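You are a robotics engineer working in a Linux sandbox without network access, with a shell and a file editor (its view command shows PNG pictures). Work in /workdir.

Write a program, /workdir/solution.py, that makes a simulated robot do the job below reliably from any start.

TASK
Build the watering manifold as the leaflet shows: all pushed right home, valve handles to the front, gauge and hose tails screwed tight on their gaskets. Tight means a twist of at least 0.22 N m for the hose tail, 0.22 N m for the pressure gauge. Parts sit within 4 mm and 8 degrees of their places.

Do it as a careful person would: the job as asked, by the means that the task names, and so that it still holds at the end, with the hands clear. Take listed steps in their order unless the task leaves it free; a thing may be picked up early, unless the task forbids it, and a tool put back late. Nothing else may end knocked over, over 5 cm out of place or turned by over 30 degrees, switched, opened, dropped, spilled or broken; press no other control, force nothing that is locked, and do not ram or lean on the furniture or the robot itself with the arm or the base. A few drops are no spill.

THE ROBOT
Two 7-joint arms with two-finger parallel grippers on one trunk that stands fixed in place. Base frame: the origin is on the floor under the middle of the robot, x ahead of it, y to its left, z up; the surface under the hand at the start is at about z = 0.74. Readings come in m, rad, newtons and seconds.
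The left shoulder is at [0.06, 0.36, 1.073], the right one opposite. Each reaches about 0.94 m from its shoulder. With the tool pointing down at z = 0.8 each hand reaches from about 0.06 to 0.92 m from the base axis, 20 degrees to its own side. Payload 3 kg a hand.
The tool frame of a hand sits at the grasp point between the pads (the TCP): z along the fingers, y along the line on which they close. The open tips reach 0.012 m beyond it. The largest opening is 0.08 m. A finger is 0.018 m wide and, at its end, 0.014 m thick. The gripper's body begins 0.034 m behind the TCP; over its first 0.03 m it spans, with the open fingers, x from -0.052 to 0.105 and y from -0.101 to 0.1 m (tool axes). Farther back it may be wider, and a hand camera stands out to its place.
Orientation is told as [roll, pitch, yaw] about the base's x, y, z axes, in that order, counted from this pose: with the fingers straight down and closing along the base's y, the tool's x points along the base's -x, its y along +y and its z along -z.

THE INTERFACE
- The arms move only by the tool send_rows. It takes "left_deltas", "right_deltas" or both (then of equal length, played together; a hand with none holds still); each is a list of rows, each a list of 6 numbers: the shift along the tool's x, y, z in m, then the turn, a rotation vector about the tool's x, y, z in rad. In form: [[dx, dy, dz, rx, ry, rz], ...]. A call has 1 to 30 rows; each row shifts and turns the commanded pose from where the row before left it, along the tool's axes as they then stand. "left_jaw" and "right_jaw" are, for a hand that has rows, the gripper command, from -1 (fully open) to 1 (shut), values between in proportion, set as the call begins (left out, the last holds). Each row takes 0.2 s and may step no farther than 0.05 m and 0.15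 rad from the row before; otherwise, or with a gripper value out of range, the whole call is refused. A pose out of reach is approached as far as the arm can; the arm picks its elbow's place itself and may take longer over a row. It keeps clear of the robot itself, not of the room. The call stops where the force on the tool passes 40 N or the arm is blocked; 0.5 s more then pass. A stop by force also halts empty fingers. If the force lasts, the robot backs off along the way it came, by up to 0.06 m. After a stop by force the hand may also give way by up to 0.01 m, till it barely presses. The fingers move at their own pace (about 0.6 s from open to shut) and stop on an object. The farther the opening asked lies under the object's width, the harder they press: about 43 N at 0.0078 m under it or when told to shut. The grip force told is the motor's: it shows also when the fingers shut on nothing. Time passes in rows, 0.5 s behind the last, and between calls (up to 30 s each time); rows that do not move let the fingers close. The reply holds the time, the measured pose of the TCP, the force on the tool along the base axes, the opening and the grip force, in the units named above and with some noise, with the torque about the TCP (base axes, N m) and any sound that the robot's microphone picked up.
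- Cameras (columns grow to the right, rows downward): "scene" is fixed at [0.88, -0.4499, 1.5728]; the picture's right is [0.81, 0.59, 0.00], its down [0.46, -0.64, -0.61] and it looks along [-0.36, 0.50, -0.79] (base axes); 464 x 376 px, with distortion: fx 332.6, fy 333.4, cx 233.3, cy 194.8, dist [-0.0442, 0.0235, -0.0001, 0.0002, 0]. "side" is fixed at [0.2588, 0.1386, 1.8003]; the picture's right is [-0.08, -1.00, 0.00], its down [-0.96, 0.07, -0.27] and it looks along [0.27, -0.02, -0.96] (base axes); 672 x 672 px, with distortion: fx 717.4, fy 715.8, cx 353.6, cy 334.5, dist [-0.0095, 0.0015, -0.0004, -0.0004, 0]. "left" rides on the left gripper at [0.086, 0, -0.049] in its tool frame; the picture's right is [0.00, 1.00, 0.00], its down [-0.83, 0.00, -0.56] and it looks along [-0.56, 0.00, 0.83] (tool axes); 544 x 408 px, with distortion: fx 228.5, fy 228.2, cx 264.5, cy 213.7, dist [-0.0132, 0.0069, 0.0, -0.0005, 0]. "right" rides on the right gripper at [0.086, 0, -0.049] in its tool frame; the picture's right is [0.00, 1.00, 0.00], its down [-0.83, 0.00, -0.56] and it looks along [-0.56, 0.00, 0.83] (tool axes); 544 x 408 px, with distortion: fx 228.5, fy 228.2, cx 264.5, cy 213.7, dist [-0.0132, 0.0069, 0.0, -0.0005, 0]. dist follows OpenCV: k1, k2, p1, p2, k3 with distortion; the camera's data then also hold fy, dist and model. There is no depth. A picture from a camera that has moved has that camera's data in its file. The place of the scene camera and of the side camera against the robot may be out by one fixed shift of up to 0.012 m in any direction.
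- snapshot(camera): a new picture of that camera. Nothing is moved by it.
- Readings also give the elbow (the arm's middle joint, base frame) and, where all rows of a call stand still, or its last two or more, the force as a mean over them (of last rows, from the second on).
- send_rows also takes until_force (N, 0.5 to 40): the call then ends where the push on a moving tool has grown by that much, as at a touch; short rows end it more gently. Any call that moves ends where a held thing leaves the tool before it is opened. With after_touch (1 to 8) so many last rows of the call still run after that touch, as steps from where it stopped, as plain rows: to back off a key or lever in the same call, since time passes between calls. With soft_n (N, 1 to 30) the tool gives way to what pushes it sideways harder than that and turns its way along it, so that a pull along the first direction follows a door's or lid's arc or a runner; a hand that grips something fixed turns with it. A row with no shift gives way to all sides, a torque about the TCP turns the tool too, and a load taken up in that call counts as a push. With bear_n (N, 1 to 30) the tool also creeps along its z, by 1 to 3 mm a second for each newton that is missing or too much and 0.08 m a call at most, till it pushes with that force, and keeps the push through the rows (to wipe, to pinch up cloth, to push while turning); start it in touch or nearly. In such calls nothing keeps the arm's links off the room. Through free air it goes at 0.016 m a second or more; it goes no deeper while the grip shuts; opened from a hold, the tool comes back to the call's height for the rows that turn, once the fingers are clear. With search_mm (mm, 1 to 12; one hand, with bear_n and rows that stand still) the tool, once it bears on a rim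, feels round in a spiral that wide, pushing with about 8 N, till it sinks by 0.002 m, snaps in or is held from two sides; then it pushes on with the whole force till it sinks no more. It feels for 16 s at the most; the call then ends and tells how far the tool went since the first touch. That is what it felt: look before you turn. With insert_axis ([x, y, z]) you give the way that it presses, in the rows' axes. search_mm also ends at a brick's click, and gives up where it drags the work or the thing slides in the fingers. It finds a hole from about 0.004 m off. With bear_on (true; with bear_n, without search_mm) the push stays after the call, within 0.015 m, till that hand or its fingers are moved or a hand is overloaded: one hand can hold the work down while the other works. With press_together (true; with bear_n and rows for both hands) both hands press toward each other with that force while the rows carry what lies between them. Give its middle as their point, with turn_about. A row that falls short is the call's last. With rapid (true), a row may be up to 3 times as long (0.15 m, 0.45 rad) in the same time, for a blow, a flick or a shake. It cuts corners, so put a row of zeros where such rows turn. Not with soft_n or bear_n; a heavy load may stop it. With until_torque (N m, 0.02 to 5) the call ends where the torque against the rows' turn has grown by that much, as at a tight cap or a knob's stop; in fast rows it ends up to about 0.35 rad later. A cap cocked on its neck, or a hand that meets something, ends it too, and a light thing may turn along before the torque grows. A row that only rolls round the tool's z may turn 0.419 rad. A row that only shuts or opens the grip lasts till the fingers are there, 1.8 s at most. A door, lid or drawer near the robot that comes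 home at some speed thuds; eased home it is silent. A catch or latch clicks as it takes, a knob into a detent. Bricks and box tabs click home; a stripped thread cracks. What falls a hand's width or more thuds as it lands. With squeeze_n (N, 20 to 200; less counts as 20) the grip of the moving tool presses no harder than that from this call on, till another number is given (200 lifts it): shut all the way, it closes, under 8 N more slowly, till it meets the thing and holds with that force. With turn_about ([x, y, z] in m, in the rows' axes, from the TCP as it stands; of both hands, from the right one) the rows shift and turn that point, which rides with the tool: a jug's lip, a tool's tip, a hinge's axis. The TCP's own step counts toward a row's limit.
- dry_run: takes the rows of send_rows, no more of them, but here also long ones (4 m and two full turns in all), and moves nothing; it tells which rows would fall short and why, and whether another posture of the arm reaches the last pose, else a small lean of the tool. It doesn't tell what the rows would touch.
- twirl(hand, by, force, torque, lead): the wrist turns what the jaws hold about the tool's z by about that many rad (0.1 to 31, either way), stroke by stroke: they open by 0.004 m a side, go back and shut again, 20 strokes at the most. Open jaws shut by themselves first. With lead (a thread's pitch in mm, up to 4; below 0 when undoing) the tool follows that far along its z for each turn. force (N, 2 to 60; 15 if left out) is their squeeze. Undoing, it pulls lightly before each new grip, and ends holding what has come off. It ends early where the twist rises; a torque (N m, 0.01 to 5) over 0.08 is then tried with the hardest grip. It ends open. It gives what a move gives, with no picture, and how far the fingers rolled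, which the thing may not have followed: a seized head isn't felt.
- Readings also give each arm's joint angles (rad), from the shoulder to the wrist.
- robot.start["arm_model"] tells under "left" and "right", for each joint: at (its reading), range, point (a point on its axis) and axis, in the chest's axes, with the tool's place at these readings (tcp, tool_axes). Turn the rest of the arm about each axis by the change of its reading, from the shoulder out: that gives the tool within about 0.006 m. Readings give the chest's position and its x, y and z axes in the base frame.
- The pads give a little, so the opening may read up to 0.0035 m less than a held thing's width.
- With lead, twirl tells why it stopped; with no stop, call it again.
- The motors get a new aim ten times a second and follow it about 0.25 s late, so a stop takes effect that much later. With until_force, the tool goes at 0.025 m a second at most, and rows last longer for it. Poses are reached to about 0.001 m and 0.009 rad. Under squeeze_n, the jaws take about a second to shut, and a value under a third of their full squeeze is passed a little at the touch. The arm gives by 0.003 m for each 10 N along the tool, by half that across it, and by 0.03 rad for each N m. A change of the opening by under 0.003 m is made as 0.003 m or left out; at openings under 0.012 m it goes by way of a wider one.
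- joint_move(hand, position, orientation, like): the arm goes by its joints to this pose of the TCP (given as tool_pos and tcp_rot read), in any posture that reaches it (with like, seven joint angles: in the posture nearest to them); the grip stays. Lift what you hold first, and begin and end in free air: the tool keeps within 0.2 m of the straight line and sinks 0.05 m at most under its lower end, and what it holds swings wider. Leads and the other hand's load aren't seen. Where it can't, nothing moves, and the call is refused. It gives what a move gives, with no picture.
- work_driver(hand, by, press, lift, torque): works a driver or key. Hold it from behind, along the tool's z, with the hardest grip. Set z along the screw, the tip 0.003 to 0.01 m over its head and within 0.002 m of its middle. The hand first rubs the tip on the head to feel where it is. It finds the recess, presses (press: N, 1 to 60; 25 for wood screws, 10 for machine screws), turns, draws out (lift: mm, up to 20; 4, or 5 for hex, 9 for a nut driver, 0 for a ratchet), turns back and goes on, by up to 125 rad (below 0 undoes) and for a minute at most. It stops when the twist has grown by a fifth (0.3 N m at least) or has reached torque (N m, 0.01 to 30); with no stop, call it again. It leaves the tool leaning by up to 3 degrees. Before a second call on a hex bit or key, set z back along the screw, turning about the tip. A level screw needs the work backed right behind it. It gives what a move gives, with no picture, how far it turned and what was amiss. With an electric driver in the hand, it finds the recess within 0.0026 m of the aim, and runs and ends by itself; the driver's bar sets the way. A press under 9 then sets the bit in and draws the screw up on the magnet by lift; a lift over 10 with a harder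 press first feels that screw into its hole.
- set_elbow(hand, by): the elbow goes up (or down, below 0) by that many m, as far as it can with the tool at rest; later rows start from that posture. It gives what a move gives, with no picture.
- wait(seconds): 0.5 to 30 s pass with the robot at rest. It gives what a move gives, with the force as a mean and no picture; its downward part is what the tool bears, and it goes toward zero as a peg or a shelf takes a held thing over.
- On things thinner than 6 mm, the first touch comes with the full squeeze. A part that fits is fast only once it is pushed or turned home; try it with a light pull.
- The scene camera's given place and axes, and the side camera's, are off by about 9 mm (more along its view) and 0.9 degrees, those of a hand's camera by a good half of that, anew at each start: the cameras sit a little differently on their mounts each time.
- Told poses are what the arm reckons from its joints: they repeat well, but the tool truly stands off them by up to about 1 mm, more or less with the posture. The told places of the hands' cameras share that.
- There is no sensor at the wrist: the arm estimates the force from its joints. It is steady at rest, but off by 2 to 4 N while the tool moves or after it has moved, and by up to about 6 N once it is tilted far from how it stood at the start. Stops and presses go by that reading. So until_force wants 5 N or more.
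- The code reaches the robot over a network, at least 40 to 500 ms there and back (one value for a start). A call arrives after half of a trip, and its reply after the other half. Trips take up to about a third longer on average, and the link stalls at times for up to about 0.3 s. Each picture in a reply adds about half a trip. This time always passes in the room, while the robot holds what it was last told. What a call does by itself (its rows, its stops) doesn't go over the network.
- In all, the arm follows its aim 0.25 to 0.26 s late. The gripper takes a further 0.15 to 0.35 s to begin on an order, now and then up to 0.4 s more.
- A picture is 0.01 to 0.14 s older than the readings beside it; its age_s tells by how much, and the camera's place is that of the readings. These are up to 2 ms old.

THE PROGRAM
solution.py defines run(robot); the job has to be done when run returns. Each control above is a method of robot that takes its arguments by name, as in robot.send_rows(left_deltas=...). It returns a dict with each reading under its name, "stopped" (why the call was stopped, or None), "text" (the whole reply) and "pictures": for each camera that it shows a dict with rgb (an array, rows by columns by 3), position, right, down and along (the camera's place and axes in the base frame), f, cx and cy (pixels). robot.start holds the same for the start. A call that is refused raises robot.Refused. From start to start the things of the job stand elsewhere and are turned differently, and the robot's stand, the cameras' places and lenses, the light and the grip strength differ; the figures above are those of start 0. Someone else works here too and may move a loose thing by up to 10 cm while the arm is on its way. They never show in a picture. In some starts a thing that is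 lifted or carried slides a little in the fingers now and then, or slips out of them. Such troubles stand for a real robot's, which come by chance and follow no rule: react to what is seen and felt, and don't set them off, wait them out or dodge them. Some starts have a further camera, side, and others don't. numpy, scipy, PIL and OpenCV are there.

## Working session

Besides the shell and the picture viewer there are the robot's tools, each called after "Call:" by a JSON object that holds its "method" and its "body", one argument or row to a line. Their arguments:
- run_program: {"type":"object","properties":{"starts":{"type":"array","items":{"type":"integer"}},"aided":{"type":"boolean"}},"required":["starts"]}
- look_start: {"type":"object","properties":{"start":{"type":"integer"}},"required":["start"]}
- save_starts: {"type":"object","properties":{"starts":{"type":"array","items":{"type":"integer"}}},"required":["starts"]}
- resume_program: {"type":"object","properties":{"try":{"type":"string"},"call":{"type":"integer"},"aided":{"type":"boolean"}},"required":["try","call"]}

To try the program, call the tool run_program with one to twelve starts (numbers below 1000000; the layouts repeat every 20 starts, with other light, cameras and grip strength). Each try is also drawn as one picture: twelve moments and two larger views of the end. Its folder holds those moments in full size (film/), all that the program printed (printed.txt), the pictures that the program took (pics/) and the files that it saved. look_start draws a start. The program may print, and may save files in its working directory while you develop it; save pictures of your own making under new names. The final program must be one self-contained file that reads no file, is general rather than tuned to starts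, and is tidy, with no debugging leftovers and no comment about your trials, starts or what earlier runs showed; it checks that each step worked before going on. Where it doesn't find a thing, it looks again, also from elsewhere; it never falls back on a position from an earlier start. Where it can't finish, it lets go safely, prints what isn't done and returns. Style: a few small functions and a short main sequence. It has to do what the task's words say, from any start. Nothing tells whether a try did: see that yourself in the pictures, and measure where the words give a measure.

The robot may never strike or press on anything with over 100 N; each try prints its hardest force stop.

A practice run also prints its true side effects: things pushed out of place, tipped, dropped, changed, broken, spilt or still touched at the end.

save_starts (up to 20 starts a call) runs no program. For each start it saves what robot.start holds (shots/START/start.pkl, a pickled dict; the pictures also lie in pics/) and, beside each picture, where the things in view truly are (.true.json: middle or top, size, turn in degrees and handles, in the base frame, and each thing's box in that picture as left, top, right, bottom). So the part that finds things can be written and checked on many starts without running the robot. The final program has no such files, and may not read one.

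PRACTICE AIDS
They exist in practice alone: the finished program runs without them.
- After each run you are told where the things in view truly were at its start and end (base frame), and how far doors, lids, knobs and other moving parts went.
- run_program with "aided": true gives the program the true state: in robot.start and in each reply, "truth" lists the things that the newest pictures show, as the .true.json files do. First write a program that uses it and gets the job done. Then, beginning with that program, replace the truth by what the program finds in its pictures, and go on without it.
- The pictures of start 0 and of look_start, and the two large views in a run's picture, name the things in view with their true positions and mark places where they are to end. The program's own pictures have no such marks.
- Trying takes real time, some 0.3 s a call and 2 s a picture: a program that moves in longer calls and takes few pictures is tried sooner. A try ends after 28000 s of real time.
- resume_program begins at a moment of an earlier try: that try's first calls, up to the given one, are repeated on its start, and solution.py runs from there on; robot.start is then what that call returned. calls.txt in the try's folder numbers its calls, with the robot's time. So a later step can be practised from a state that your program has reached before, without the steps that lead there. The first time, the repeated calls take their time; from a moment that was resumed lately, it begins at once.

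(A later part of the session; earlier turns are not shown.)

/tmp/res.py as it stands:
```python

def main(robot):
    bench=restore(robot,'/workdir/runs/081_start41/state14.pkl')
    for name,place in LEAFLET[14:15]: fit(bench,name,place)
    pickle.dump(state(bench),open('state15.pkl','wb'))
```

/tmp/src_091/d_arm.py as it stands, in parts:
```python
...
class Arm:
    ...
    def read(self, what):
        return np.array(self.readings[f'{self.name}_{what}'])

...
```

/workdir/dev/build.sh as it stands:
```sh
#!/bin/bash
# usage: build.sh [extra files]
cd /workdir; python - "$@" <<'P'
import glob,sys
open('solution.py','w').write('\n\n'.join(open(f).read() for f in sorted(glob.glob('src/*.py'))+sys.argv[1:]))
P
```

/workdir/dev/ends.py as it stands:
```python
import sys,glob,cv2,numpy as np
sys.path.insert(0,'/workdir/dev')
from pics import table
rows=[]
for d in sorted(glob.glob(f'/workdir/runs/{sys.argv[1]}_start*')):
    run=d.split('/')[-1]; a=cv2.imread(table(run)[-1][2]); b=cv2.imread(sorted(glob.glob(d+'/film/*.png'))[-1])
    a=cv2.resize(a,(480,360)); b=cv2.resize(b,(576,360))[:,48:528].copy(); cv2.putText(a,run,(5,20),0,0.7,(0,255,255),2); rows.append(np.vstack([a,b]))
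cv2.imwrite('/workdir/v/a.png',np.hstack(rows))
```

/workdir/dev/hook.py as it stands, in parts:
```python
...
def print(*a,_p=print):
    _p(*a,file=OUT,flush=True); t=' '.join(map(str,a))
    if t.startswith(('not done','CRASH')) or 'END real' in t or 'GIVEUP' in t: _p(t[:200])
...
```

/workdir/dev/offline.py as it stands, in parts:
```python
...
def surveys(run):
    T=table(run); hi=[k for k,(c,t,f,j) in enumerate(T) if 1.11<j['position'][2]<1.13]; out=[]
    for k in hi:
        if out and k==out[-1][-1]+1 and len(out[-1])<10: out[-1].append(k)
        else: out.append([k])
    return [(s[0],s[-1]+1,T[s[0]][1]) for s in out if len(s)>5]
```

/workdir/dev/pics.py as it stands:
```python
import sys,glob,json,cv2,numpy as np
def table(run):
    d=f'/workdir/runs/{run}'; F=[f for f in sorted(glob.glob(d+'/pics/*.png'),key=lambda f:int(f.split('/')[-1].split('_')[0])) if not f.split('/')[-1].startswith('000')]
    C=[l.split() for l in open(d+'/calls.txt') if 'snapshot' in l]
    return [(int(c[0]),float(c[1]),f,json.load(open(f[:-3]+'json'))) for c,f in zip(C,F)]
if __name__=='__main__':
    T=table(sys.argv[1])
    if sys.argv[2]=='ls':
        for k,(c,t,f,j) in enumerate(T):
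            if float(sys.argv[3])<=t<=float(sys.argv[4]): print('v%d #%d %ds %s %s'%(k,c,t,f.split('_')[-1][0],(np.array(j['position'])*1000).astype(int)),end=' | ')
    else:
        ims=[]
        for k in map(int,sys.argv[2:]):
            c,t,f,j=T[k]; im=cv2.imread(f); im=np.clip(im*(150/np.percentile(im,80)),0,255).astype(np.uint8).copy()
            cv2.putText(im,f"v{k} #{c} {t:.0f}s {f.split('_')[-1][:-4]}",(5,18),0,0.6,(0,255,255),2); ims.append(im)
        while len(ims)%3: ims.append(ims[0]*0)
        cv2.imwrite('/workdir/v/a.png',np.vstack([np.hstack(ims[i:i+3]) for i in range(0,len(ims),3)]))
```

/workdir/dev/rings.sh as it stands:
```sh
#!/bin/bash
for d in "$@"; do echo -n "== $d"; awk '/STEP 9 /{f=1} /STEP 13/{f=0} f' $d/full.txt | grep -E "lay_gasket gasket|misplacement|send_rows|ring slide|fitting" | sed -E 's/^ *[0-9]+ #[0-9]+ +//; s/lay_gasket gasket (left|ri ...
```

View /workdir/v/a.png

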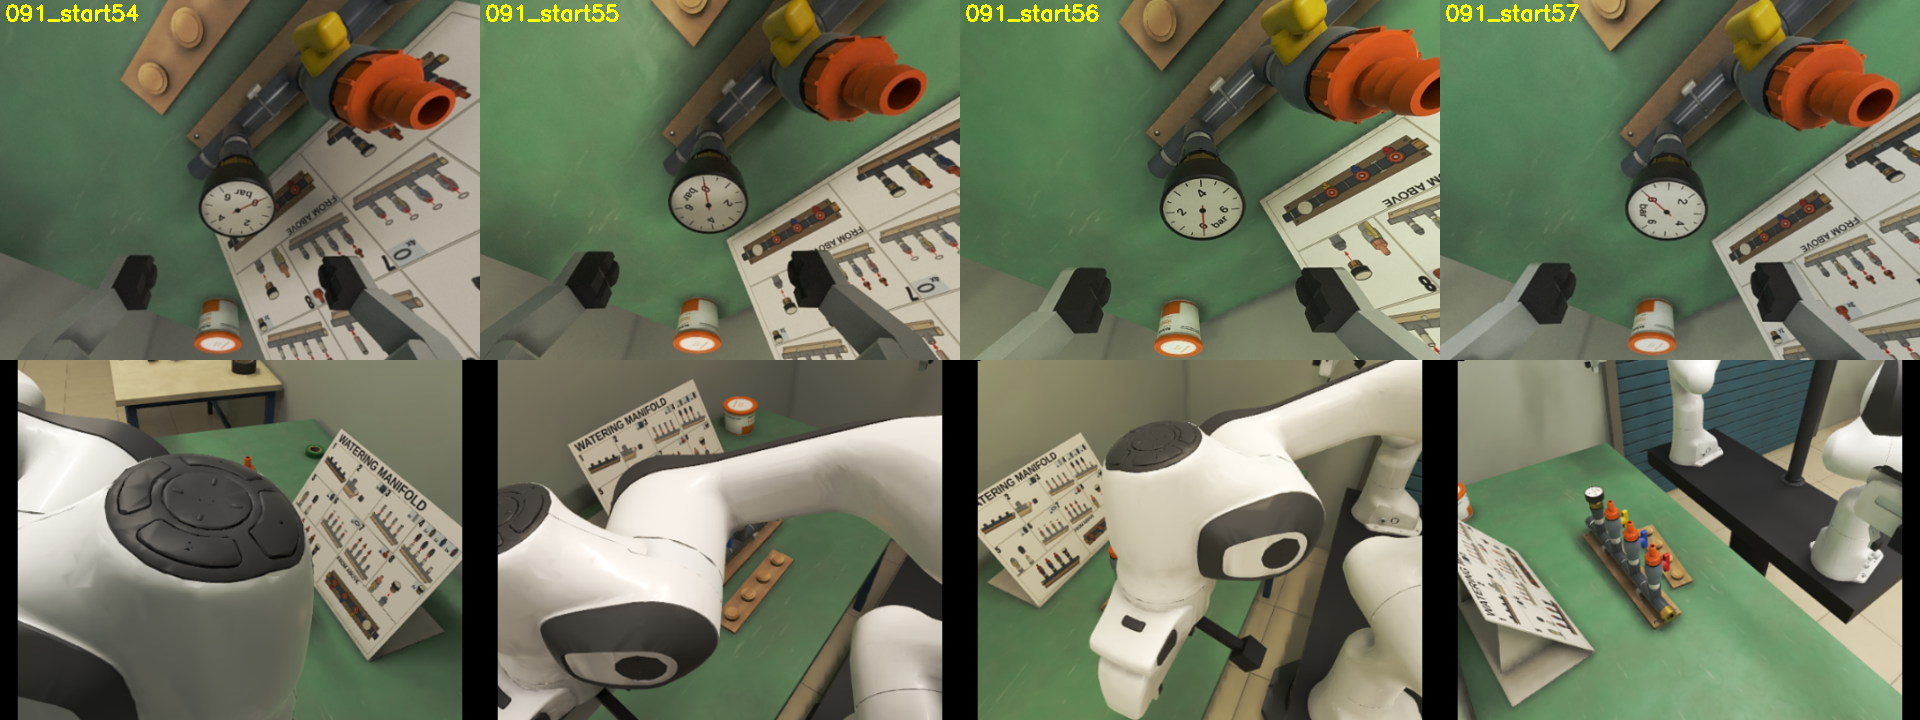

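```bash
cd /workdir; grep -n "twirl" runs/091_start54/calls.txt | cut -c1-200 | head -40; cat > /tmp/t2.py <<'EOF'
exec(open('/workdir/dev/offline.py').read())
run='091_start54'
S=surveys(run); print(S)
T=table(run)
for k in range(len(T)): 
    if T[k][1]>850 and not 1.11<T[k][3]['position'][2]<1.13: print(k,T[k][0],T[k][1],T[k][2].split('/')[-1],np.round(T[k][3]['position'],3))
EOF
PYTHONPATH=$PYTHONPATH:dev timeout 560 python /tmp/t2.py 2>&1 | tail -50
```

```text
586:586 1019.9 s twirl
587:587 1062.2 s twirl
588:588 1117.6 s twirl
589:589 1144.3 s twirl
654:654 1273.2 s twirl
706:706 1407.1 s twirl
707:707 1449.7 s twirl
708:708 1499.6 s twirl
774:774 1640.1 s twirl
833:833 1787.3 s twirl
834:834 1827.5 s twirl
835:835 1867.1 s twirl
893:893 2012.6 s twirl
894:894 2054.9 s twirl
895:895 2093.9 s twirl
[(0, 10, 5.4), (49, 59, 392.0), (92, 102, 1188.0), (112, 122, 1551.7)]
83 512 859.0 563_right.png [ 0.383 -0.15   0.828]
84 517 865.2 568_right.png [ 0.493 -0.186  0.972]
85 543 908.9 595_right.png [ 0.335 -0.096  0.867]
86 547 914.3 599_right.png [ 0.334 -0.097  0.806]
87 552 921.3 604_right.png [0.508 0.082 1.009]
88 581 972.5 634_right.png [0.506 0.08  1.042]
89 585 978.3 638_right.png [0.506 0.081 0.981]
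90 608 1180.5 664_left.png [0.504 0.198 1.107]
91 610 1184.2 666_left.png [0.504 0.087 1.106]
102 649 1253.9 706_left.png [0.484 0.143 1.035]
103 653 1260.5 710_left.png [0.483 0.143 0.975]
104 668 1298.9 725_left.png [0.484 0.143 1.025]
105 672 1305.8 729_left.png [ 0.29  -0.07   0.867]
106 676 1311.6 734_left.png [ 0.291 -0.07   0.807]
107 681 1318.9 739_left.png [0.508 0.11  1.008]
108 701 1360.1 759_right.png [ 0.507 -0.013  1.041]
109 705 1365.6 763_right.png [ 0.507 -0.014  0.981]
110 730 1543.9 790_left.png [0.503 0.103 1.107]
111 732 1547.6 792_left.png [ 0.503 -0.008  1.106]
122 769 1621.8 830_right.png [ 0.507 -0.014  1.032]
123 773 1627.4 834_right.png [ 0.506 -0.016  0.973]
124 788 1675.1 850_right.png [ 0.507 -0.015  1.024]
125 794 1691.5 856_left.png [ 0.317 -0.134  0.866]
126 798 1697.4 860_left.png [ 0.318 -0.133  0.807]
127 803 1704.0 865_left.png [0.509 0.014 1.009]
128 828 1750.4 890_left.png [0.507 0.013 1.042]
129 832 1755.9 894_left.png [0.508 0.014 0.982]
130 850 1903.5 914_left.png [0.507 0.013 1.024]
131 855 1919.2 919_right.png [0.365 0.17  0.894]
132 859 1925.3 923_right.png [0.366 0.168 0.835]
133 864 1934.0 928_right.png [ 0.493 -0.187  1.011]
134 888 1974.9 953_left.png [ 0.507 -0.082  1.042]
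135 892 1981.0 957_left.png [ 0.507 -0.082  0.983]
136 907 2122.2 973_left.png [ 0.508 -0.081  1.024]
```

```bash
cd /workdir; python dev/pics.py 091_start54 87 88 89 90 102 103 104 108 109 110 122 123 >/dev/null; sed -n '584,608p;704,730p' runs/091_start54/calls.txt | tr '\n' ';'; ls runs/091_start54/pics | sed -n '175,200p'
```

```text
584 978.1 s send_rows;585 978.3 s snapshot;586 1019.9 s twirl;587 1062.2 s twirl;588 1117.6 s twirl;589 1144.3 s twirl;590 1145.6 s send_rows;591 1147.5 s send_rows;592 1148.5 s send_rows;593 1154.2 s send_rows;594 1155.5 s send_rows;595 1156.4 s send_rows;596 1157.5 s send_rows;597 1158.6 s send_rows;598 1159.7 s send_rows;599 1161.0 s send_rows;600 1162.9 s send_rows;601 1163.8 s send_rows;602 1164.9 s send_rows;603 1166.8 s send_rows;604 1167.7 s send_rows;605 1168.8 s send_rows;606 1175.6 s send_rows;607 1180.3 s send_rows;608 1180.5 s snapshot;704 1365.4 s send_rows;705 1365.6 s snapshot;706 1407.1 s twirl;707 1449.7 s twirl;708 1499.6 s twirl;709 1500.9 s send_rows;710 1502.8 s send_rows;711 1503.8 s send_rows;712 1509.0 s send_rows;713 1510.5 s send_rows;714 1511.4 s send_rows;715 1512.3 s send_rows;716 1513.4 s send_rows;717 1514.5 s send_rows;718 1515.8 s send_rows;719 1520.4 s send_rows;720 1521.3 s send_rows;721 1522.6 s send_rows;722 1524.5 s send_rows;723 1525.4 s send_rows;724 1526.6 s send_rows;725 1533.9 s send_rows;726 1538.8 s send_rows;727 1539.7 s send_rows;728 1542.7 s joint_move;729 1543.7 s send_rows;730 1543.9 s snapshot;563_right.json
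563_right.png
568_right.json
568_right.png
595_right.json
595_right.png
599_right.json
599_right.png
604_right.json
604_right.png
634_right.json
634_right.png
638_right.json
638_right.png
664_left.json
664_left.png
666_left.json
666_left.png
668_left.json
668_left.png
670_left.json
670_left.png
672_left.json
672_left.png
674_left.json
674_left.png
```

View /workdir/v/a.png

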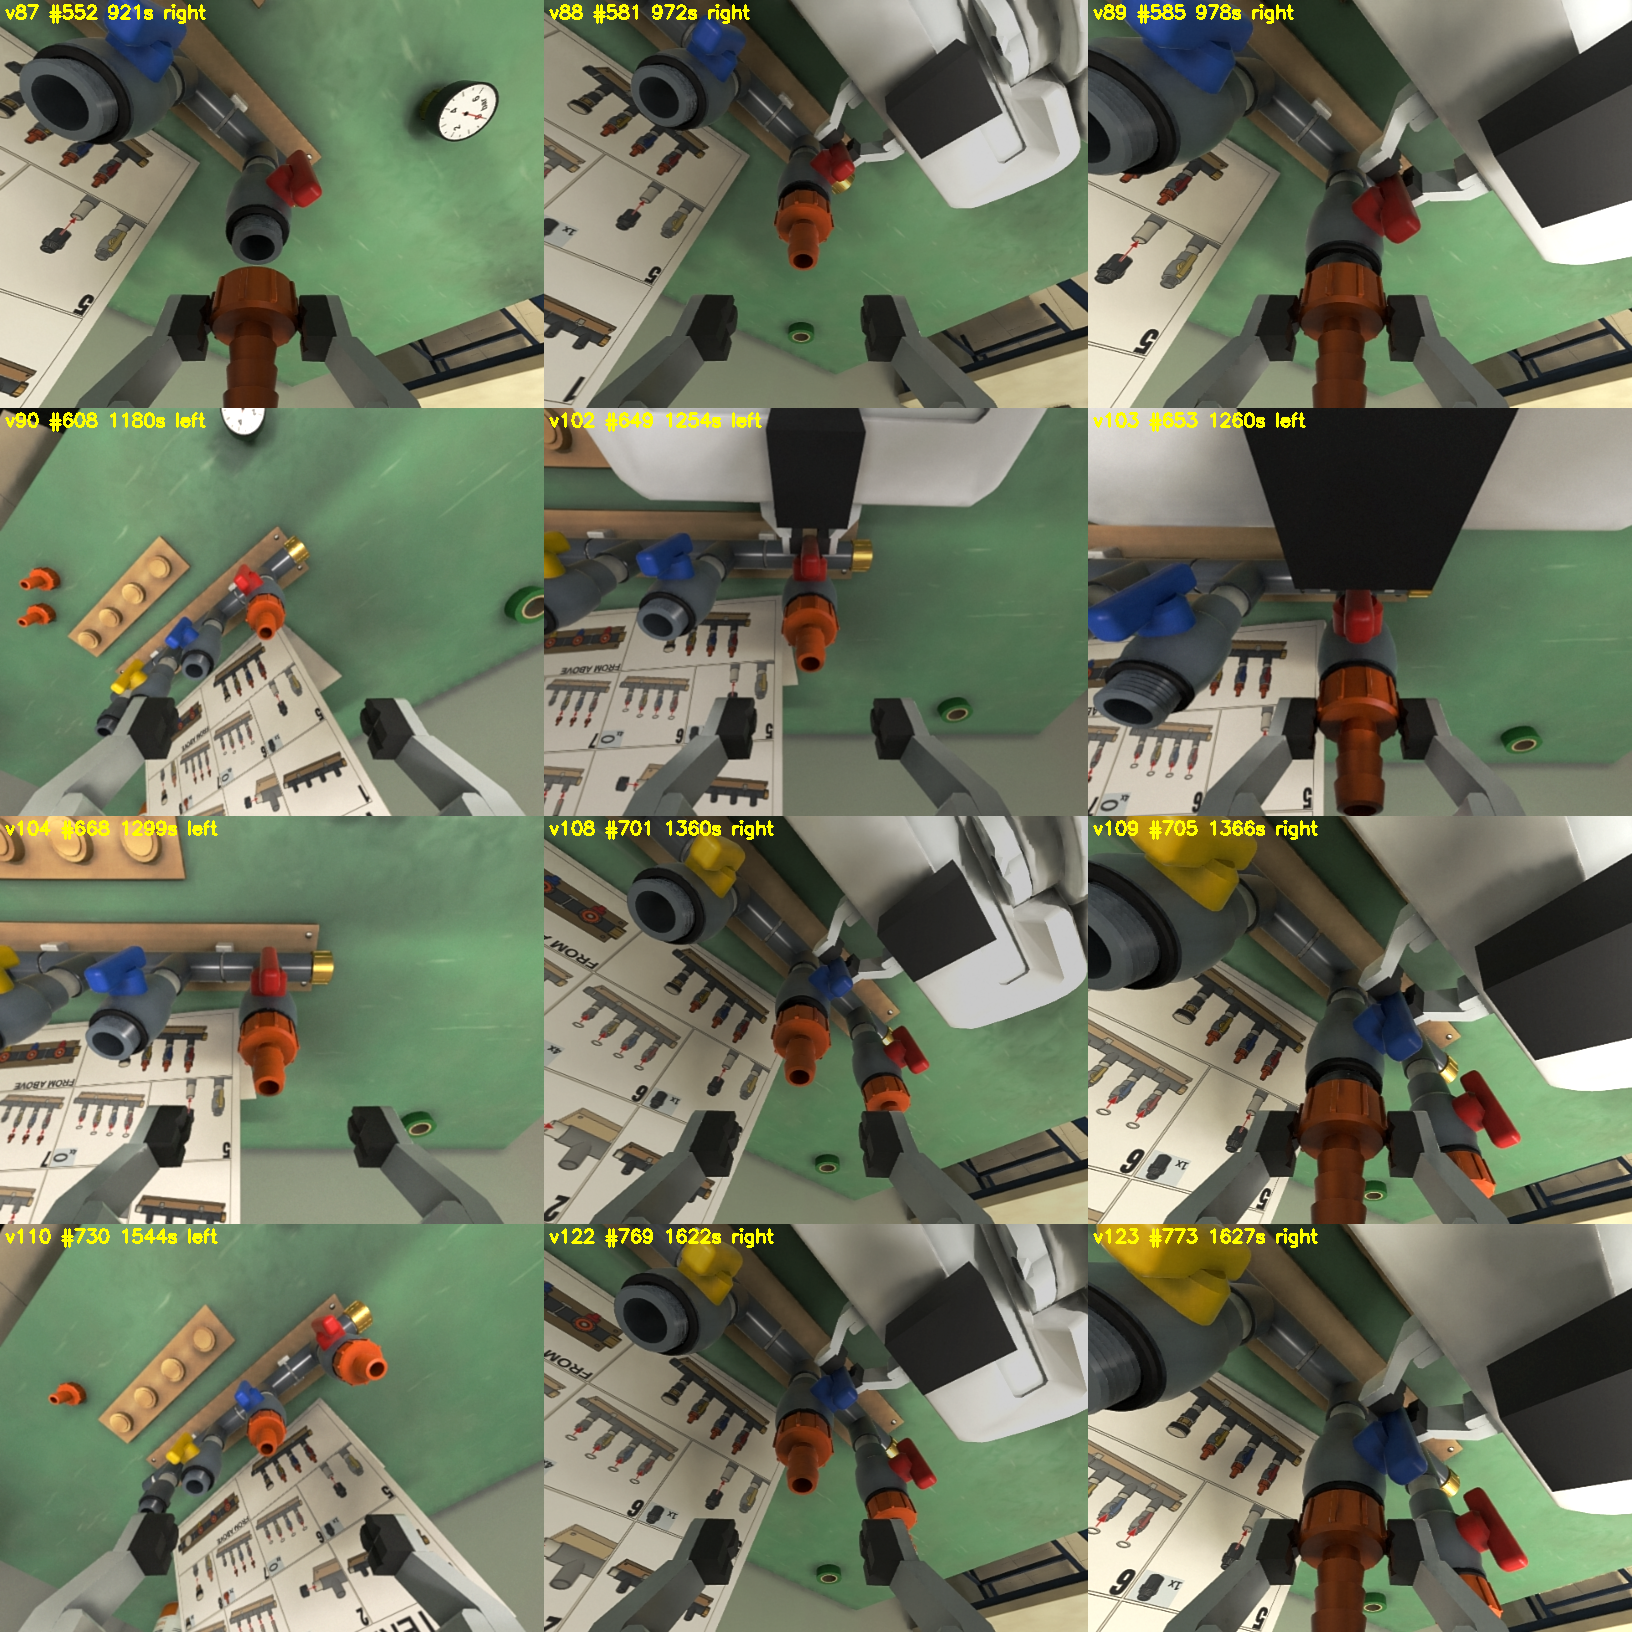

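```bash
cd /workdir; grep -h -i "twirl" runs/0[5-8]*/full.txt | sed -E 's/[-0-9.]+/N/g' | cut -c1-220 | sort | uniq -c | sort -rn | head -20; cat dev/hook.py | head -60; cat dev/resume.sh
```

```text
     39 N #N     twirl left [N N N] F [N, N, N] w N  {'fingers rolled': N, 'strokes': N}
     30 N #N     twirl right [N N N] F [N, N, N] w N  {'fingers rolled': N, 'strokes': N}
     24 N #N     twirl right [N  N N] F [N, N, N] w N  {'fingers rolled': N, 'strokes': N}
     18 N #N     twirl left [N N N] F [N, N, N] w N the twist at the wrist rose to the torque asked for {'fingers rolled': N, 'strokes': N}
     17  N #N     twirl left [N N N] F [N, N, N] w N  {'fingers rolled': N, 'strokes': N}
     15 N #N     twirl right [N  N N] F [N, N, N] w N the twist at the wrist rose to the torque asked for {'fingers rolled': N, 'strokes': N}
     13 N #N     twirl left [N   N N] F [N, N, N] w N  {'fingers rolled': N, 'strokes': N}
     11 N #N     twirl right [N N N] F [N, N, N] w N the twist at the wrist rose to the torque asked for {'fingers rolled': N, 'strokes': N}
     11  N #N     twirl right [N N N] F [N, N, N] w N  {'fingers rolled': N, 'strokes': N}
      8 N #N     twirl left [ N N  N] F [N, N, N] w N  {'fingers rolled': N, 'strokes': N}
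      7 N #N     twirl left [N   N N] F [N, N, N] w N the twist at the wrist rose to the torque asked for {'fingers rolled': N, 'strokes': N}
      7  N #N     twirl left [N N N] F [N, N, N] w N the twist at the wrist rose to the torque asked for {'fingers rolled': N, 'strokes': N}
      6 N #N     twirl left [N  N N] F [N, N, N] w N the twist at the wrist rose to the torque asked for {'fingers rolled': N, 'strokes': N}
      6 N #N     twirl left [ N N  N] F [N, N, N] w N the twist at the wrist rose to the torque asked for {'fingers rolled': N, 'strokes': N}
      6  N #N     twirl right [N N N] F [N, N, N] w N the twist at the wrist rose to the torque asked for {'fingers rolled': N, 'strokes': N}
      5 N #N     twirl right [ N N  N] F [N, N, N] w N  {'fingers rolled': N, 'strokes': N}
      5 N #N     twirl left [N N N ] F [N, N, N] w N  {'fingers rolled': N, 'strokes': N}
      4 N #N     twirl right [N N N ] F [N, N, N] w N the twist at the wrist rose to the torque asked for {'fingers rolled': N, 'strokes': N}
      4 N #N     twirl left [N  N N] F [N, N, N] w N  {'fingers rolled': N, 'strokes': N}
      3 N #N     twirl right [N   N N] F [N, N, N] w N  {'fingers rolled': N, 'strokes': N}
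import pickle,sys,time,traceback
np.set_printoptions(precision=1,suppress=True,linewidth=220)
LOG=[]; G={'truth':None,'bench':None,'verbose':True}
OUT=open('full.txt','w')
def print(*a,_p=print):
    _p(*a,file=OUT,flush=True); t=' '.join(map(str,a))
    if t.startswith(('not done','CRASH')) or 'END real' in t or 'GIVEUP' in t: _p(t[:200])
def P(*a): print('%4.0f'%(G['bench'].arms[0].readings['t'] if G['bench'] else 0),'#%d'%G.get('calls',0),*a)
def caller(n=2): return sys._getframe(n).f_code.co_name
def rv(r): return np.degrees(Rotation.from_matrix(r).as_rotvec())
TN={'riser':'white riser','red valve':'red outlet valve','blue valve':'blue outlet valve','yellow valve':'yellow outlet valve','adaptor':'threaded adaptor','stop end':'grey stop end','hose tail':'hose tail','gasket':'black gasket','gauge':'pressure gauge'}
def true(name,near):
    T=[t for t in G['truth'] or [] if t['name']==TN.get(name)]
    if not T: return ''
    t=min(T,key=lambda t:np.linalg.norm(np.array(t['centre'])-near)); return 'true %s y%d t%d'%(t['centre'],t['yaw'],t['tilt'])
def short(t): return 'UNTIL' if 'changed by as much as was asked' in t else t.replace('; the commanded pose is now the measured one','')[:150]
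class Spy:
    def __init__(s,r): s.r=r; s.start=r.start; s.Refused=r.Refused
    def __getattr__(s,n):
        def f(**k):
            r=getattr(s.r,n)(**k); G['calls']=G.get('calls',0)+1
            if n=='snapshot': G['truth']=r.get('truth')
            elif n not in ('dry_run','wait') and (r.get('stopped') or n!='send_rows' or 'search_mm' in k or r.get('sound') or 'microphone' in r['text'] or 'heard' in r['text']):
                h=k.get('hand') or ('left' if 'left_deltas' in k else 'right')
                P('   ',n,h,np.array(r[h+'_tool_pos'])*1000,'F',r[h+'_wrist_force'],'w',r[h+'_width'],short(r.get('stopped') or ''),{a:b for a,b in r.items() if not a.startswith(('left_','right_','chest','text','truth','pictures','stopped','stops so','left joints','right joints')) and a!='t'} or '')
            return r
        return f
_look=Arm.look
def look(s):
    v=_look(s); ok,png=cv2.imencode('.png',v.picture['rgb'])
    v.index=len(LOG); LOG.append(dict(tag=caller(),cam=s.name,pic={k:x for k,x in v.picture.items() if k!='rgb'},png=png,pose=(v.tool.pos,v.tool.rot),opening=v.opening,mount=s.camera.mount,green=s.camera.green,truth=G['truth'],fits=[])); return v
Arm.look=look
_fol=Arm.follow
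def follow(s,poses,opening=None,**o):
    a=s.aim; r=_fol(s,poses,opening,**o)
    if not r and not s.readings['stopped']: P('    SHORT',caller(),caller(3),caller(4),len(poses),'from',a.pos*1000,'to',poses[-1].pos*1000,'err',(s.pose.pos-poses[-1].pos)*1000,rv(s.pose.rot@poses[-1].rot.T),'F',s.read('wrist_force'),'w',s.read('width'),'q',s.read('joint angles'))
    return r
Arm.follow=follow
_fit=fit_edges
def fit_edges(*a,**k):
    r=_fit(*a,**k); G['met']=r[1]; G.setdefault('fits',[]).append(r); return r
_locate=locate
def locate(thing,view):
    p=thing.pose; who=caller()
    try: _locate(thing,view)
    finally:
        q=thing.pose; LOG[view.index]['fits'].append((thing.name,q.pos,q.rot))
        P('  v%d'%view.index,who,thing.name,'met %.2f'%G['met'],q.pos*1000,'d',(q.pos-p.pos)*1000,rv(q.rot@p.rot.T),true(thing.name,thing.middle))
_mis=misplacement
def misplacement(stem,home,view):
    r=_mis(stem,home,view); P('  v%d'%view.index,'misplacement',stem.name,'met %.2f'%G['met'],r*1000,true(stem.name,stem.middle)); return r
_cg=check_grip
def check_grip(view,plan):
    g=plan.grip; G['fits']=[]; thing=plan.thing
    try: _cg(view,plan)
    finally:
        q=view.tool@plan.grip.inverse(); p=view.tool@g.inverse(); LOG[view.index]['fits'].append((thing.name,q.pos,q.rot))
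        T=[t for t in G['truth'] or [] if t['name']==TN[thing.name]]; c=p@CENTRE[thing.name.split()[-1]]; e=''
        if T:
            t=min(T,key=lambda t:np.linalg.norm(np.array(t['centre'])-c)); e='true-nominal(tool) %s t%d'%((np.array(t['centre'])-c)@view.tool.rot*1000,t['tilt'])
#!/bin/bash
# usage: resume.sh run_dir step [last]
cd /workdir; python - "$@" <<'P'
import sys,pickle
d,k=sys.argv[1],int(sys.argv[2]); last=int(sys.argv[3]) if len(sys.argv)>3 else 17
s=pickle.load(open(f'{d}/state{k:02d}.pkl','rb')); print('resume at call',s['calls'])
open('/tmp/res.py','w').write(f'''
def main(robot):
    bench=restore(robot,'/workdir/{d}/state{k:02d}.pkl')
    for name,place in LEAFLET[{k}:{last}]: fit(bench,name,place)
    pickle.dump(state(bench),open('state{last:02d}.pkl','wb'))
''')
P
dev/build.sh dev/hook.py /tmp/res.py
```

```bash
cd /workdir; grep -H " twirl " runs/*/full.txt | grep -v "rose to the torque" | grep -vE "w [0-9.]+  \{" | cut -c1-260 | tail -12; echo; grep -H "did not get tight" runs/*/full.txt runs/*/printed.txt | cut -c1-150 | tail; echo; grep -h -A8 "rose to the torque" runs/08[3-6]*/full.txt | grep -E "rose|confirm" | cut -c1-200 | head -30
```

```text
runs/043_start11/full.txt:4813 #2489     twirl right [617.7 -36.4 933.4] F [-2.4, 0.4, 0.0] w 0.0 the grip shut on nothing {'heard': 'thud', 'fingers rolled': 1.745, 'strokes': 2}

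runs/043_start11/full.txt:fitting the gauge: the gauge did not get tight
runs/058_start27/full.txt:fitting the gauge: the gauge did not get tight
runs/091_start54/printed.txt:fitting the hose tail: the hose tail did not get tight
runs/091_start54/printed.txt:fitting the hose tail: the hose tail did not get tight

1193 #659     twirl left [667.8 197.4 926.2] F [1.4, -1.4, -0.9] w 0.0528 the twist at the wrist rose to the torque asked for {'fingers rolled': 5.445, 'strokes': 4}
1233 #662   v7 confirm hose tail SEEN met 0.90 like 0.91 d [ 0.  -0.3  1.4] [-0.4 -0.4  0. ] true [0.667, 0.197, 0.929] y134 t0
1457 #750     twirl right [668.  102.2 925.6] F [0.4, 1.5, -0.1] w 0.0535 the twist at the wrist rose to the torque asked for {'fingers rolled': 6.021, 'strokes': 5}
1500 #753   v17 confirm hose tail SEEN met 0.85 like 0.86 d [-0.  -0.9  0.3] [ 0.2 -0.2 -0. ] true [0.667, 0.102, 0.928] y-87 t0
1660 #799     twirl left [666.9   7.4 928.7] F [-0.5, -2.2, -2.4] w 0.073 the twist at the wrist rose to the torque asked for {'fingers rolled': 5.794, 'strokes': 4}
1701 #802   v23 confirm gauge SEEN met 0.74 like 0.34 d [-0.3 -0.1  0.5] [ 0.  -0.1  0. ] 
```

```bash
cd /workdir; cat > solution.py <<'EOF'
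def run(robot):
    r = robot.start
    print(r['right_tool_pos'], r['stopped'], r.get('fingers rolled'))
    for _ in range(3):
        r = robot.twirl(hand='right', by=9.5, force=20, torque=0.3, lead=1.8)
        print(r['right_tool_pos'], r['right_wrist_force'], r['right_torque'], r['left_torque'], '|', r['stopped'], '|', r.get('fingers rolled'), r.get('strokes'))
EOF
```

```text
(no output)
```

Call:
{"method": "resume_program", "body": {
  "try": "091_start54",
  "call": 587
}}

```text
start 54: the program ran to its end; ended at 1205 s after 3 calls; force stops 0; side effects: mf valve red is still touched; picture: runs/092_start54/film.png
truly, at the start (base frame, m): white riser middle [0.587, 0.389, 0.775], turned -121.0 degrees; red outlet valve middle [0.675, 0.304, 0.778], turned -74.0 degrees; black gasket middle [0.457, 0.026, 0.761], turned -90.0 degrees; white riser middle [0.514, 0.199, 0.775], turned -157.0 degrees; blue outlet valve middle [0.525, 0.268, 0.778], turned 4.0 degrees; black gasket middle [0.457, -0.039, 0.761], turned -90.0 degrees; white riser middle [0.352, 0.078, 0.775], turned -127.0 degrees; yellow outlet valve middle [0.451, 0.129, 0.778], turned -76.0 degrees; black gasket middle [0.458, -0.104, 0.761], turned -90.0 degrees; white riser middle [0.305, -0.215, 0.775], turned -74.0 degrees; threaded adaptor middle [0.377, -0.256, 0.765], turned 79.0 degrees; black gasket middle [0.458, -0.169, 0.761], turned -90.0 degrees; grey stop end middle [0.598, -0.255, 0.754], turned 22.0 degrees; hose tail middle [0.357, -0.011, 0.761], turned -93.0 degrees; hose tail middle [0.351, -0.131, 0.761], turned -56.0 degrees; hose tail middle [0.378, -0.194, 0.761], turned -83.0 degrees
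truly, at the end (base frame, m): white riser middle [0.568, 0.047, 0.83], turned -165.0 degrees; red outlet valve middle [0.557, 0.142, 0.879], turned -91.0 degrees; black gasket middle [0.569, 0.047, 0.905], turned -105.0 degrees; white riser middle [0.568, -0.143, 0.83], turned -158.0 degrees; blue outlet valve middle [0.557, 0.047, 0.879], turned -89.0 degrees; black gasket middle [0.568, -0.048, 0.905], turned -105.0 degrees; white riser middle [0.568, 0.142, 0.83], turned -137.0 degrees; yellow outlet valve middle [0.557, -0.048, 0.879], turned -90.0 degrees; black gasket middle [0.569, -0.142, 0.879], turned -89.0 degrees; white riser middle [0.568, -0.048, 0.83], turned -60.0 degrees; threaded adaptor middle [0.568, -0.143, 0.866], turned 124.0 degrees; black gasket middle [0.568, 0.142, 0.905], turned -77.0 degrees; grey stop end middle [0.568, -0.209, 0.776], turned 180.0 degrees; hose tail middle [0.568, 0.142, 0.928], turned -122.0 degrees; hose tail middle [0.351, -0.131, 0.761], turned -56.0 degrees; hose tail middle [0.378, -0.194, 0.761], turned -83.0 degrees
[0.5673, 0.1422, 0.932] None 9.495
[0.5672, 0.1419, 0.9318] [2.6, 0.7, -2.5] [-0.14, -0.12, 0.16] [-0.01, 0.01, 0.16] | None | 9.495 7
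[0.5663, 0.1412, 0.9316] [1.2, -0.8, -0.3] [-0.11, -0.26, 0.23] [-0.05, 0.14, 0.13] | the twist at the wrist rose to the torque asked for | 6.685 9
[0.5665, 0.1413, 0.9318] [2.2, 0.1, -0.2] [-0.15, -0.09, 0.07] [-0.02, 0.13, 0.08] | the twist at the wrist rose to the torque asked for | 0.384 2
```

```bash
cd /workdir; dev/build.sh; cmp solution.py /tmp/solution_091.py && echo restored
```

```text
restored
```

Call:
{"method": "run_program", "body": {
  "starts": [58,59,60,61]
}}

```text
start 58: the program ran to its end; ended at 2260 s after 874 calls; force stops 0; side effects: none; picture: runs/093_start58/film.png
truly, at the start (base frame, m): white riser middle [0.515, 0.404, 0.775], turned -1.0 degrees; red outlet valve middle [0.712, 0.291, 0.778], turned -96.0 degrees; black gasket middle [0.443, 0.009, 0.761], turned -81.0 degrees; white riser middle [0.29, 0.065, 0.775], turned 15.0 degrees; blue outlet valve middle [0.524, 0.349, 0.778], turned -97.0 degrees; black gasket middle [0.453, -0.056, 0.761], turned -81.0 degrees; white riser middle [0.599, 0.269, 0.775], turned 63.0 degrees; yellow outlet valve middle [0.368, 0.236, 0.778], turned -56.0 degrees; black gasket middle [0.463, -0.12, 0.761], turned -81.0 degrees; white riser middle [0.657, 0.11, 0.775], turned -162.0 degrees; threaded adaptor middle [0.627, -0.412, 0.765], turned -126.0 degrees; black gasket middle [0.473, -0.184, 0.761], turned -81.0 degrees; grey stop end middle [0.424, -0.274, 0.754], turned 7.0 degrees; hose tail middle [0.348, -0.024, 0.761], turned -78.0 degrees; hose tail middle [0.328, -0.096, 0.761], turned -119.0 degrees; hose tail middle [0.344, -0.187, 0.754], turned -42.0 degrees
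truly, at the end (base frame, m): white riser middle [0.568, -0.142, 0.83], turned -3.0 degrees; red outlet valve middle [0.557, 0.142, 0.879], turned -90.0 degrees; black gasket middle [0.568, 0.047, 0.905], turned -105.0 degrees; white riser middle [0.568, 0.047, 0.83], turned -1.0 degrees; blue outlet valve middle [0.557, 0.047, 0.879], turned -90.0 degrees; black gasket middle [0.568, -0.048, 0.905], turned -105.0 degrees; white riser middle [0.568, -0.048, 0.83], turned 45.0 degrees; yellow outlet valve middle [0.557, -0.048, 0.879], turned -91.0 degrees; black gasket middle [0.569, -0.143, 0.879], turned -110.0 degrees; white riser middle [0.568, 0.142, 0.83], turned -150.0 degrees; threaded adaptor middle [0.568, -0.142, 0.866], turned -110.0 degrees; grey stop end middle [0.568, -0.208, 0.776], turned 0.0 degrees; hose tail middle [0.568, 0.142, 0.928], turned -107.0 degrees; hose tail middle [0.568, 0.047, 0.928], turned -119.0 degrees; hose tail middle [0.568, -0.048, 0.928], turned -137.0 degrees; pressure gauge middle [0.568, -0.142, 0.903], turned -54.0 degrees
fitting the blue valve: the part has slipped out of the left hand
fitting the yellow valve: the part has slipped out of the right hand
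fitting the yellow valve: the part has slipped out of the right hand

start 59: the program ran to its end; ended at 1680 s after 701 calls; force stops 0; side effects: none; picture: runs/093_start59/film.png
truly, at the start (base frame, m): white riser middle [0.622, 0.284, 0.775], turned -42.0 degrees; red outlet valve middle [0.549, 0.453, 0.778], turned -111.0 degrees; black gasket middle [0.401, 0.291, 0.761], turned -84.0 degrees; white riser middle [0.273, 0.298, 0.775], turned -52.0 degrees; blue outlet valve middle [0.293, 0.401, 0.778], turned -141.0 degrees; black gasket middle [0.407, 0.227, 0.761], turned -84.0 degrees; white riser middle [0.453, 0.562, 0.775], turned -143.0 degrees; yellow outlet valve middle [0.437, 0.39, 0.778], turned -84.0 degrees; black gasket middle [0.413, 0.162, 0.761], turned -84.0 degrees; white riser middle [0.58, 0.141, 0.775], turned 144.0 degrees; threaded adaptor middle [0.569, -0.069, 0.765], turned -75.0 degrees; black gasket middle [0.42, 0.097, 0.761], turned -84.0 degrees; grey stop end middle [0.651, -0.043, 0.754], turned -53.0 degrees; hose tail middle [0.291, 0.105, 0.761], turned -117.0 degrees; hose tail middle [0.283, 0.025, 0.754], turned -73.0 degrees; hose tail middle [0.437, 0.01, 0.761], turned -107.0 degrees
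truly, at the end (base frame, m): white riser middle [0.518, 0.007, 0.83], turned -60.0 degrees; red outlet valve middle [0.507, 0.292, 0.879], turned -90.0 degrees; black gasket middle [0.518, 0.196, 0.905], turned -72.0 degrees; white riser middle [0.518, 0.102, 0.83], turned -60.0 degrees; blue outlet valve middle [0.507, 0.197, 0.879], turned -91.0 degrees; black gasket middle [0.519, 0.007, 0.879], turned -61.0 degrees; white riser middle [0.518, 0.292, 0.83], turned 173.0 degrees; yellow outlet valve middle [0.507, 0.102, 0.879], turned -91.0 degrees; black gasket middle [0.517, 0.102, 0.905], turned -101.0 degrees; white riser middle [0.518, 0.197, 0.83], turned 165.0 degrees; threaded adaptor middle [0.518, 0.007, 0.866], turned -75.0 degrees; black gasket middle [0.518, 0.292, 0.905], turned -133.0 degrees; grey stop end middle [0.518, -0.058, 0.776], turned 180.0 degrees; hose tail middle [0.518, 0.197, 0.928], turned -146.0 degrees; hose tail middle [0.518, 0.102, 0.928], turned 137.0 degrees; hose tail middle [0.518, 0.292, 0.928], turned -168.0 degrees

start 60: the program ran to its end; ended at 2098 s after 926 calls; force stops 0; side effects: none; picture: runs/093_start60/film.png
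truly, at the start (base frame, m): white riser middle [0.524, 0.283, 0.775], turned 79.0 degrees; red outlet valve middle [0.756, 0.37, 0.778], turned -83.0 degrees; black gasket middle [0.516, 0.181, 0.761], turned -94.0 degrees; white riser middle [0.669, 0.391, 0.775], turned -35.0 degrees; blue outlet valve middle [0.533, 0.436, 0.778], turned -83.0 degrees; black gasket middle [0.512, 0.116, 0.761], turned -94.0 degrees; white riser middle [0.672, 0.279, 0.775], turned 74.0 degrees; yellow outlet valve middle [0.404, 0.283, 0.778], turned -81.0 degrees; black gasket middle [0.507, 0.051, 0.761], turned -94.0 degrees; white riser middle [0.492, 0.377, 0.775], turned -22.0 degrees; threaded adaptor middle [0.702, -0.305, 0.765], turned -90.0 degrees; black gasket middle [0.502, -0.014, 0.761], turned -94.0 degrees; grey stop end middle [0.461, -0.094, 0.754], turned 76.0 degrees; hose tail middle [0.392, 0.045, 0.761], turned -66.0 degrees; hose tail middle [0.528, -0.115, 0.761], turned -66.0 degrees; hose tail middle [0.396, -0.062, 0.761], turned -96.0 degrees
truly, at the end (base frame, m): white riser middle [0.618, 0.052, 0.83], turned 75.0 degrees; red outlet valve middle [0.607, 0.242, 0.879], turned -90.0 degrees; black gasket middle [0.618, 0.148, 0.905], turned -136.0 degrees; white riser middle [0.618, 0.242, 0.83], turned -60.0 degrees; black gasket middle [0.618, -0.042, 0.879], turned -141.0 degrees; white riser middle [0.618, -0.042, 0.83], turned 45.0 degrees; yellow outlet valve middle [0.607, 0.052, 0.879], turned -90.0 degrees; black gasket middle [0.618, 0.242, 0.905], turned -106.0 degrees; white riser middle [0.618, 0.148, 0.83], turned -45.0 degrees; threaded adaptor middle [0.618, -0.042, 0.866], turned -141.0 degrees; black gasket middle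 [0.618, 0.052, 0.905], turned -106.0 degrees; grey stop end middle [0.618, -0.108, 0.776], turned 0.0 degrees; hose tail middle [0.618, 0.242, 0.928], turned -67.0 degrees; hose tail middle [0.618, 0.147, 0.928], turned -66.0 degrees; hose tail middle [0.618, 0.052, 0.928], turned -108.0 degrees; pressure gauge middle [0.618, -0.042, 0.903], turned 25.0 degrees
fitting the adaptor: the part has slipped out of the right hand
fitting the adaptor: the adaptor is not seen where it should be
fitting the adaptor: the adaptor is not where it was
fitting the adaptor: the adaptor is not where it was

start 61: the program ran to its end; ended at 2314 s after 975 calls; force stops 1, the hardest at 40 N; side effects: none; picture: runs/093_start61/film.png
truly, at the start (base frame, m): white riser middle [0.579, 0.435, 0.775], turned 105.0 degrees; red outlet valve middle [0.803, 0.438, 0.778], turned -119.0 degrees; black gasket middle [0.554, 0.276, 0.761], turned -90.0 degrees; white riser middle [0.756, 0.289, 0.775], turned -179.0 degrees; blue outlet valve middle [0.592, 0.489, 0.778], turned 92.0 degrees; black gasket middle [0.554, 0.211, 0.761], turned -90.0 degrees; white riser middle [0.412, 0.27, 0.775], turned -59.0 degrees; yellow outlet valve middle [0.458, 0.36, 0.778], turned 144.0 degrees; black gasket middle [0.554, 0.146, 0.761], turned -90.0 degrees; white riser middle [0.539, 0.358, 0.775], turned -54.0 degrees; threaded adaptor middle [0.569, -0.05, 0.765], turned -144.0 degrees; black gasket middle [0.555, 0.081, 0.761], turned -90.0 degrees; grey stop end middle [0.458, -0.097, 0.754], turned 175.0 degrees; hose tail middle [0.464, 0.116, 0.761], turned -121.0 degrees; hose tail middle [0.467, 0.042, 0.754], turned -85.0 degrees; hose tail middle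 [0.564, -0.121, 0.754], turned 31.0 degrees
truly, at the end (base frame, m): white riser middle [0.668, 0.008, 0.83], turned 30.0 degrees; red outlet valve middle [0.657, 0.292, 0.879], turned -90.0 degrees; black gasket middle [0.668, 0.292, 0.905], turned -78.0 degrees; white riser middle [0.668, 0.197, 0.83], turned -165.0 degrees; blue outlet valve middle [0.657, 0.197, 0.879], turned -91.0 degrees; black gasket middle [0.667, 0.102, 0.905], turned -134.0 degrees; white riser middle [0.668, 0.102, 0.83], turned -90.0 degrees; yellow outlet valve middle [0.657, 0.102, 0.879], turned -91.0 degrees; black gasket middle [0.668, 0.007, 0.879], turned -110.0 degrees; white riser middle [0.668, 0.292, 0.83], turned -75.0 degrees; threaded adaptor middle [0.668, 0.007, 0.866], turned -138.0 degrees; black gasket middle [0.668, 0.197, 0.905], turned -108.0 degrees; grey stop end middle [0.668, -0.058, 0.776], turned 0.0 degrees; hose tail middle [0.668, 0.292, 0.928], turned -41.0 degrees; hose tail middle [0.668, 0.197, 0.928], turned 134.0 degrees; hose tail middle [0.668, 0.102, 0.928], turned -117.0 degrees
fitting the riser: the riser is not seen in its place
fitting the blue valve: the part has slipped out of the left hand
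fitting the adaptor: the adaptor is not where it was
fitting the hose tail: the part has slipped out of the right hand
```

```bash
cd /workdir; ls runs | tail -4; python dev/ends.py 093
```

```text
093_start58
093_start59
093_start60
093_start61
```

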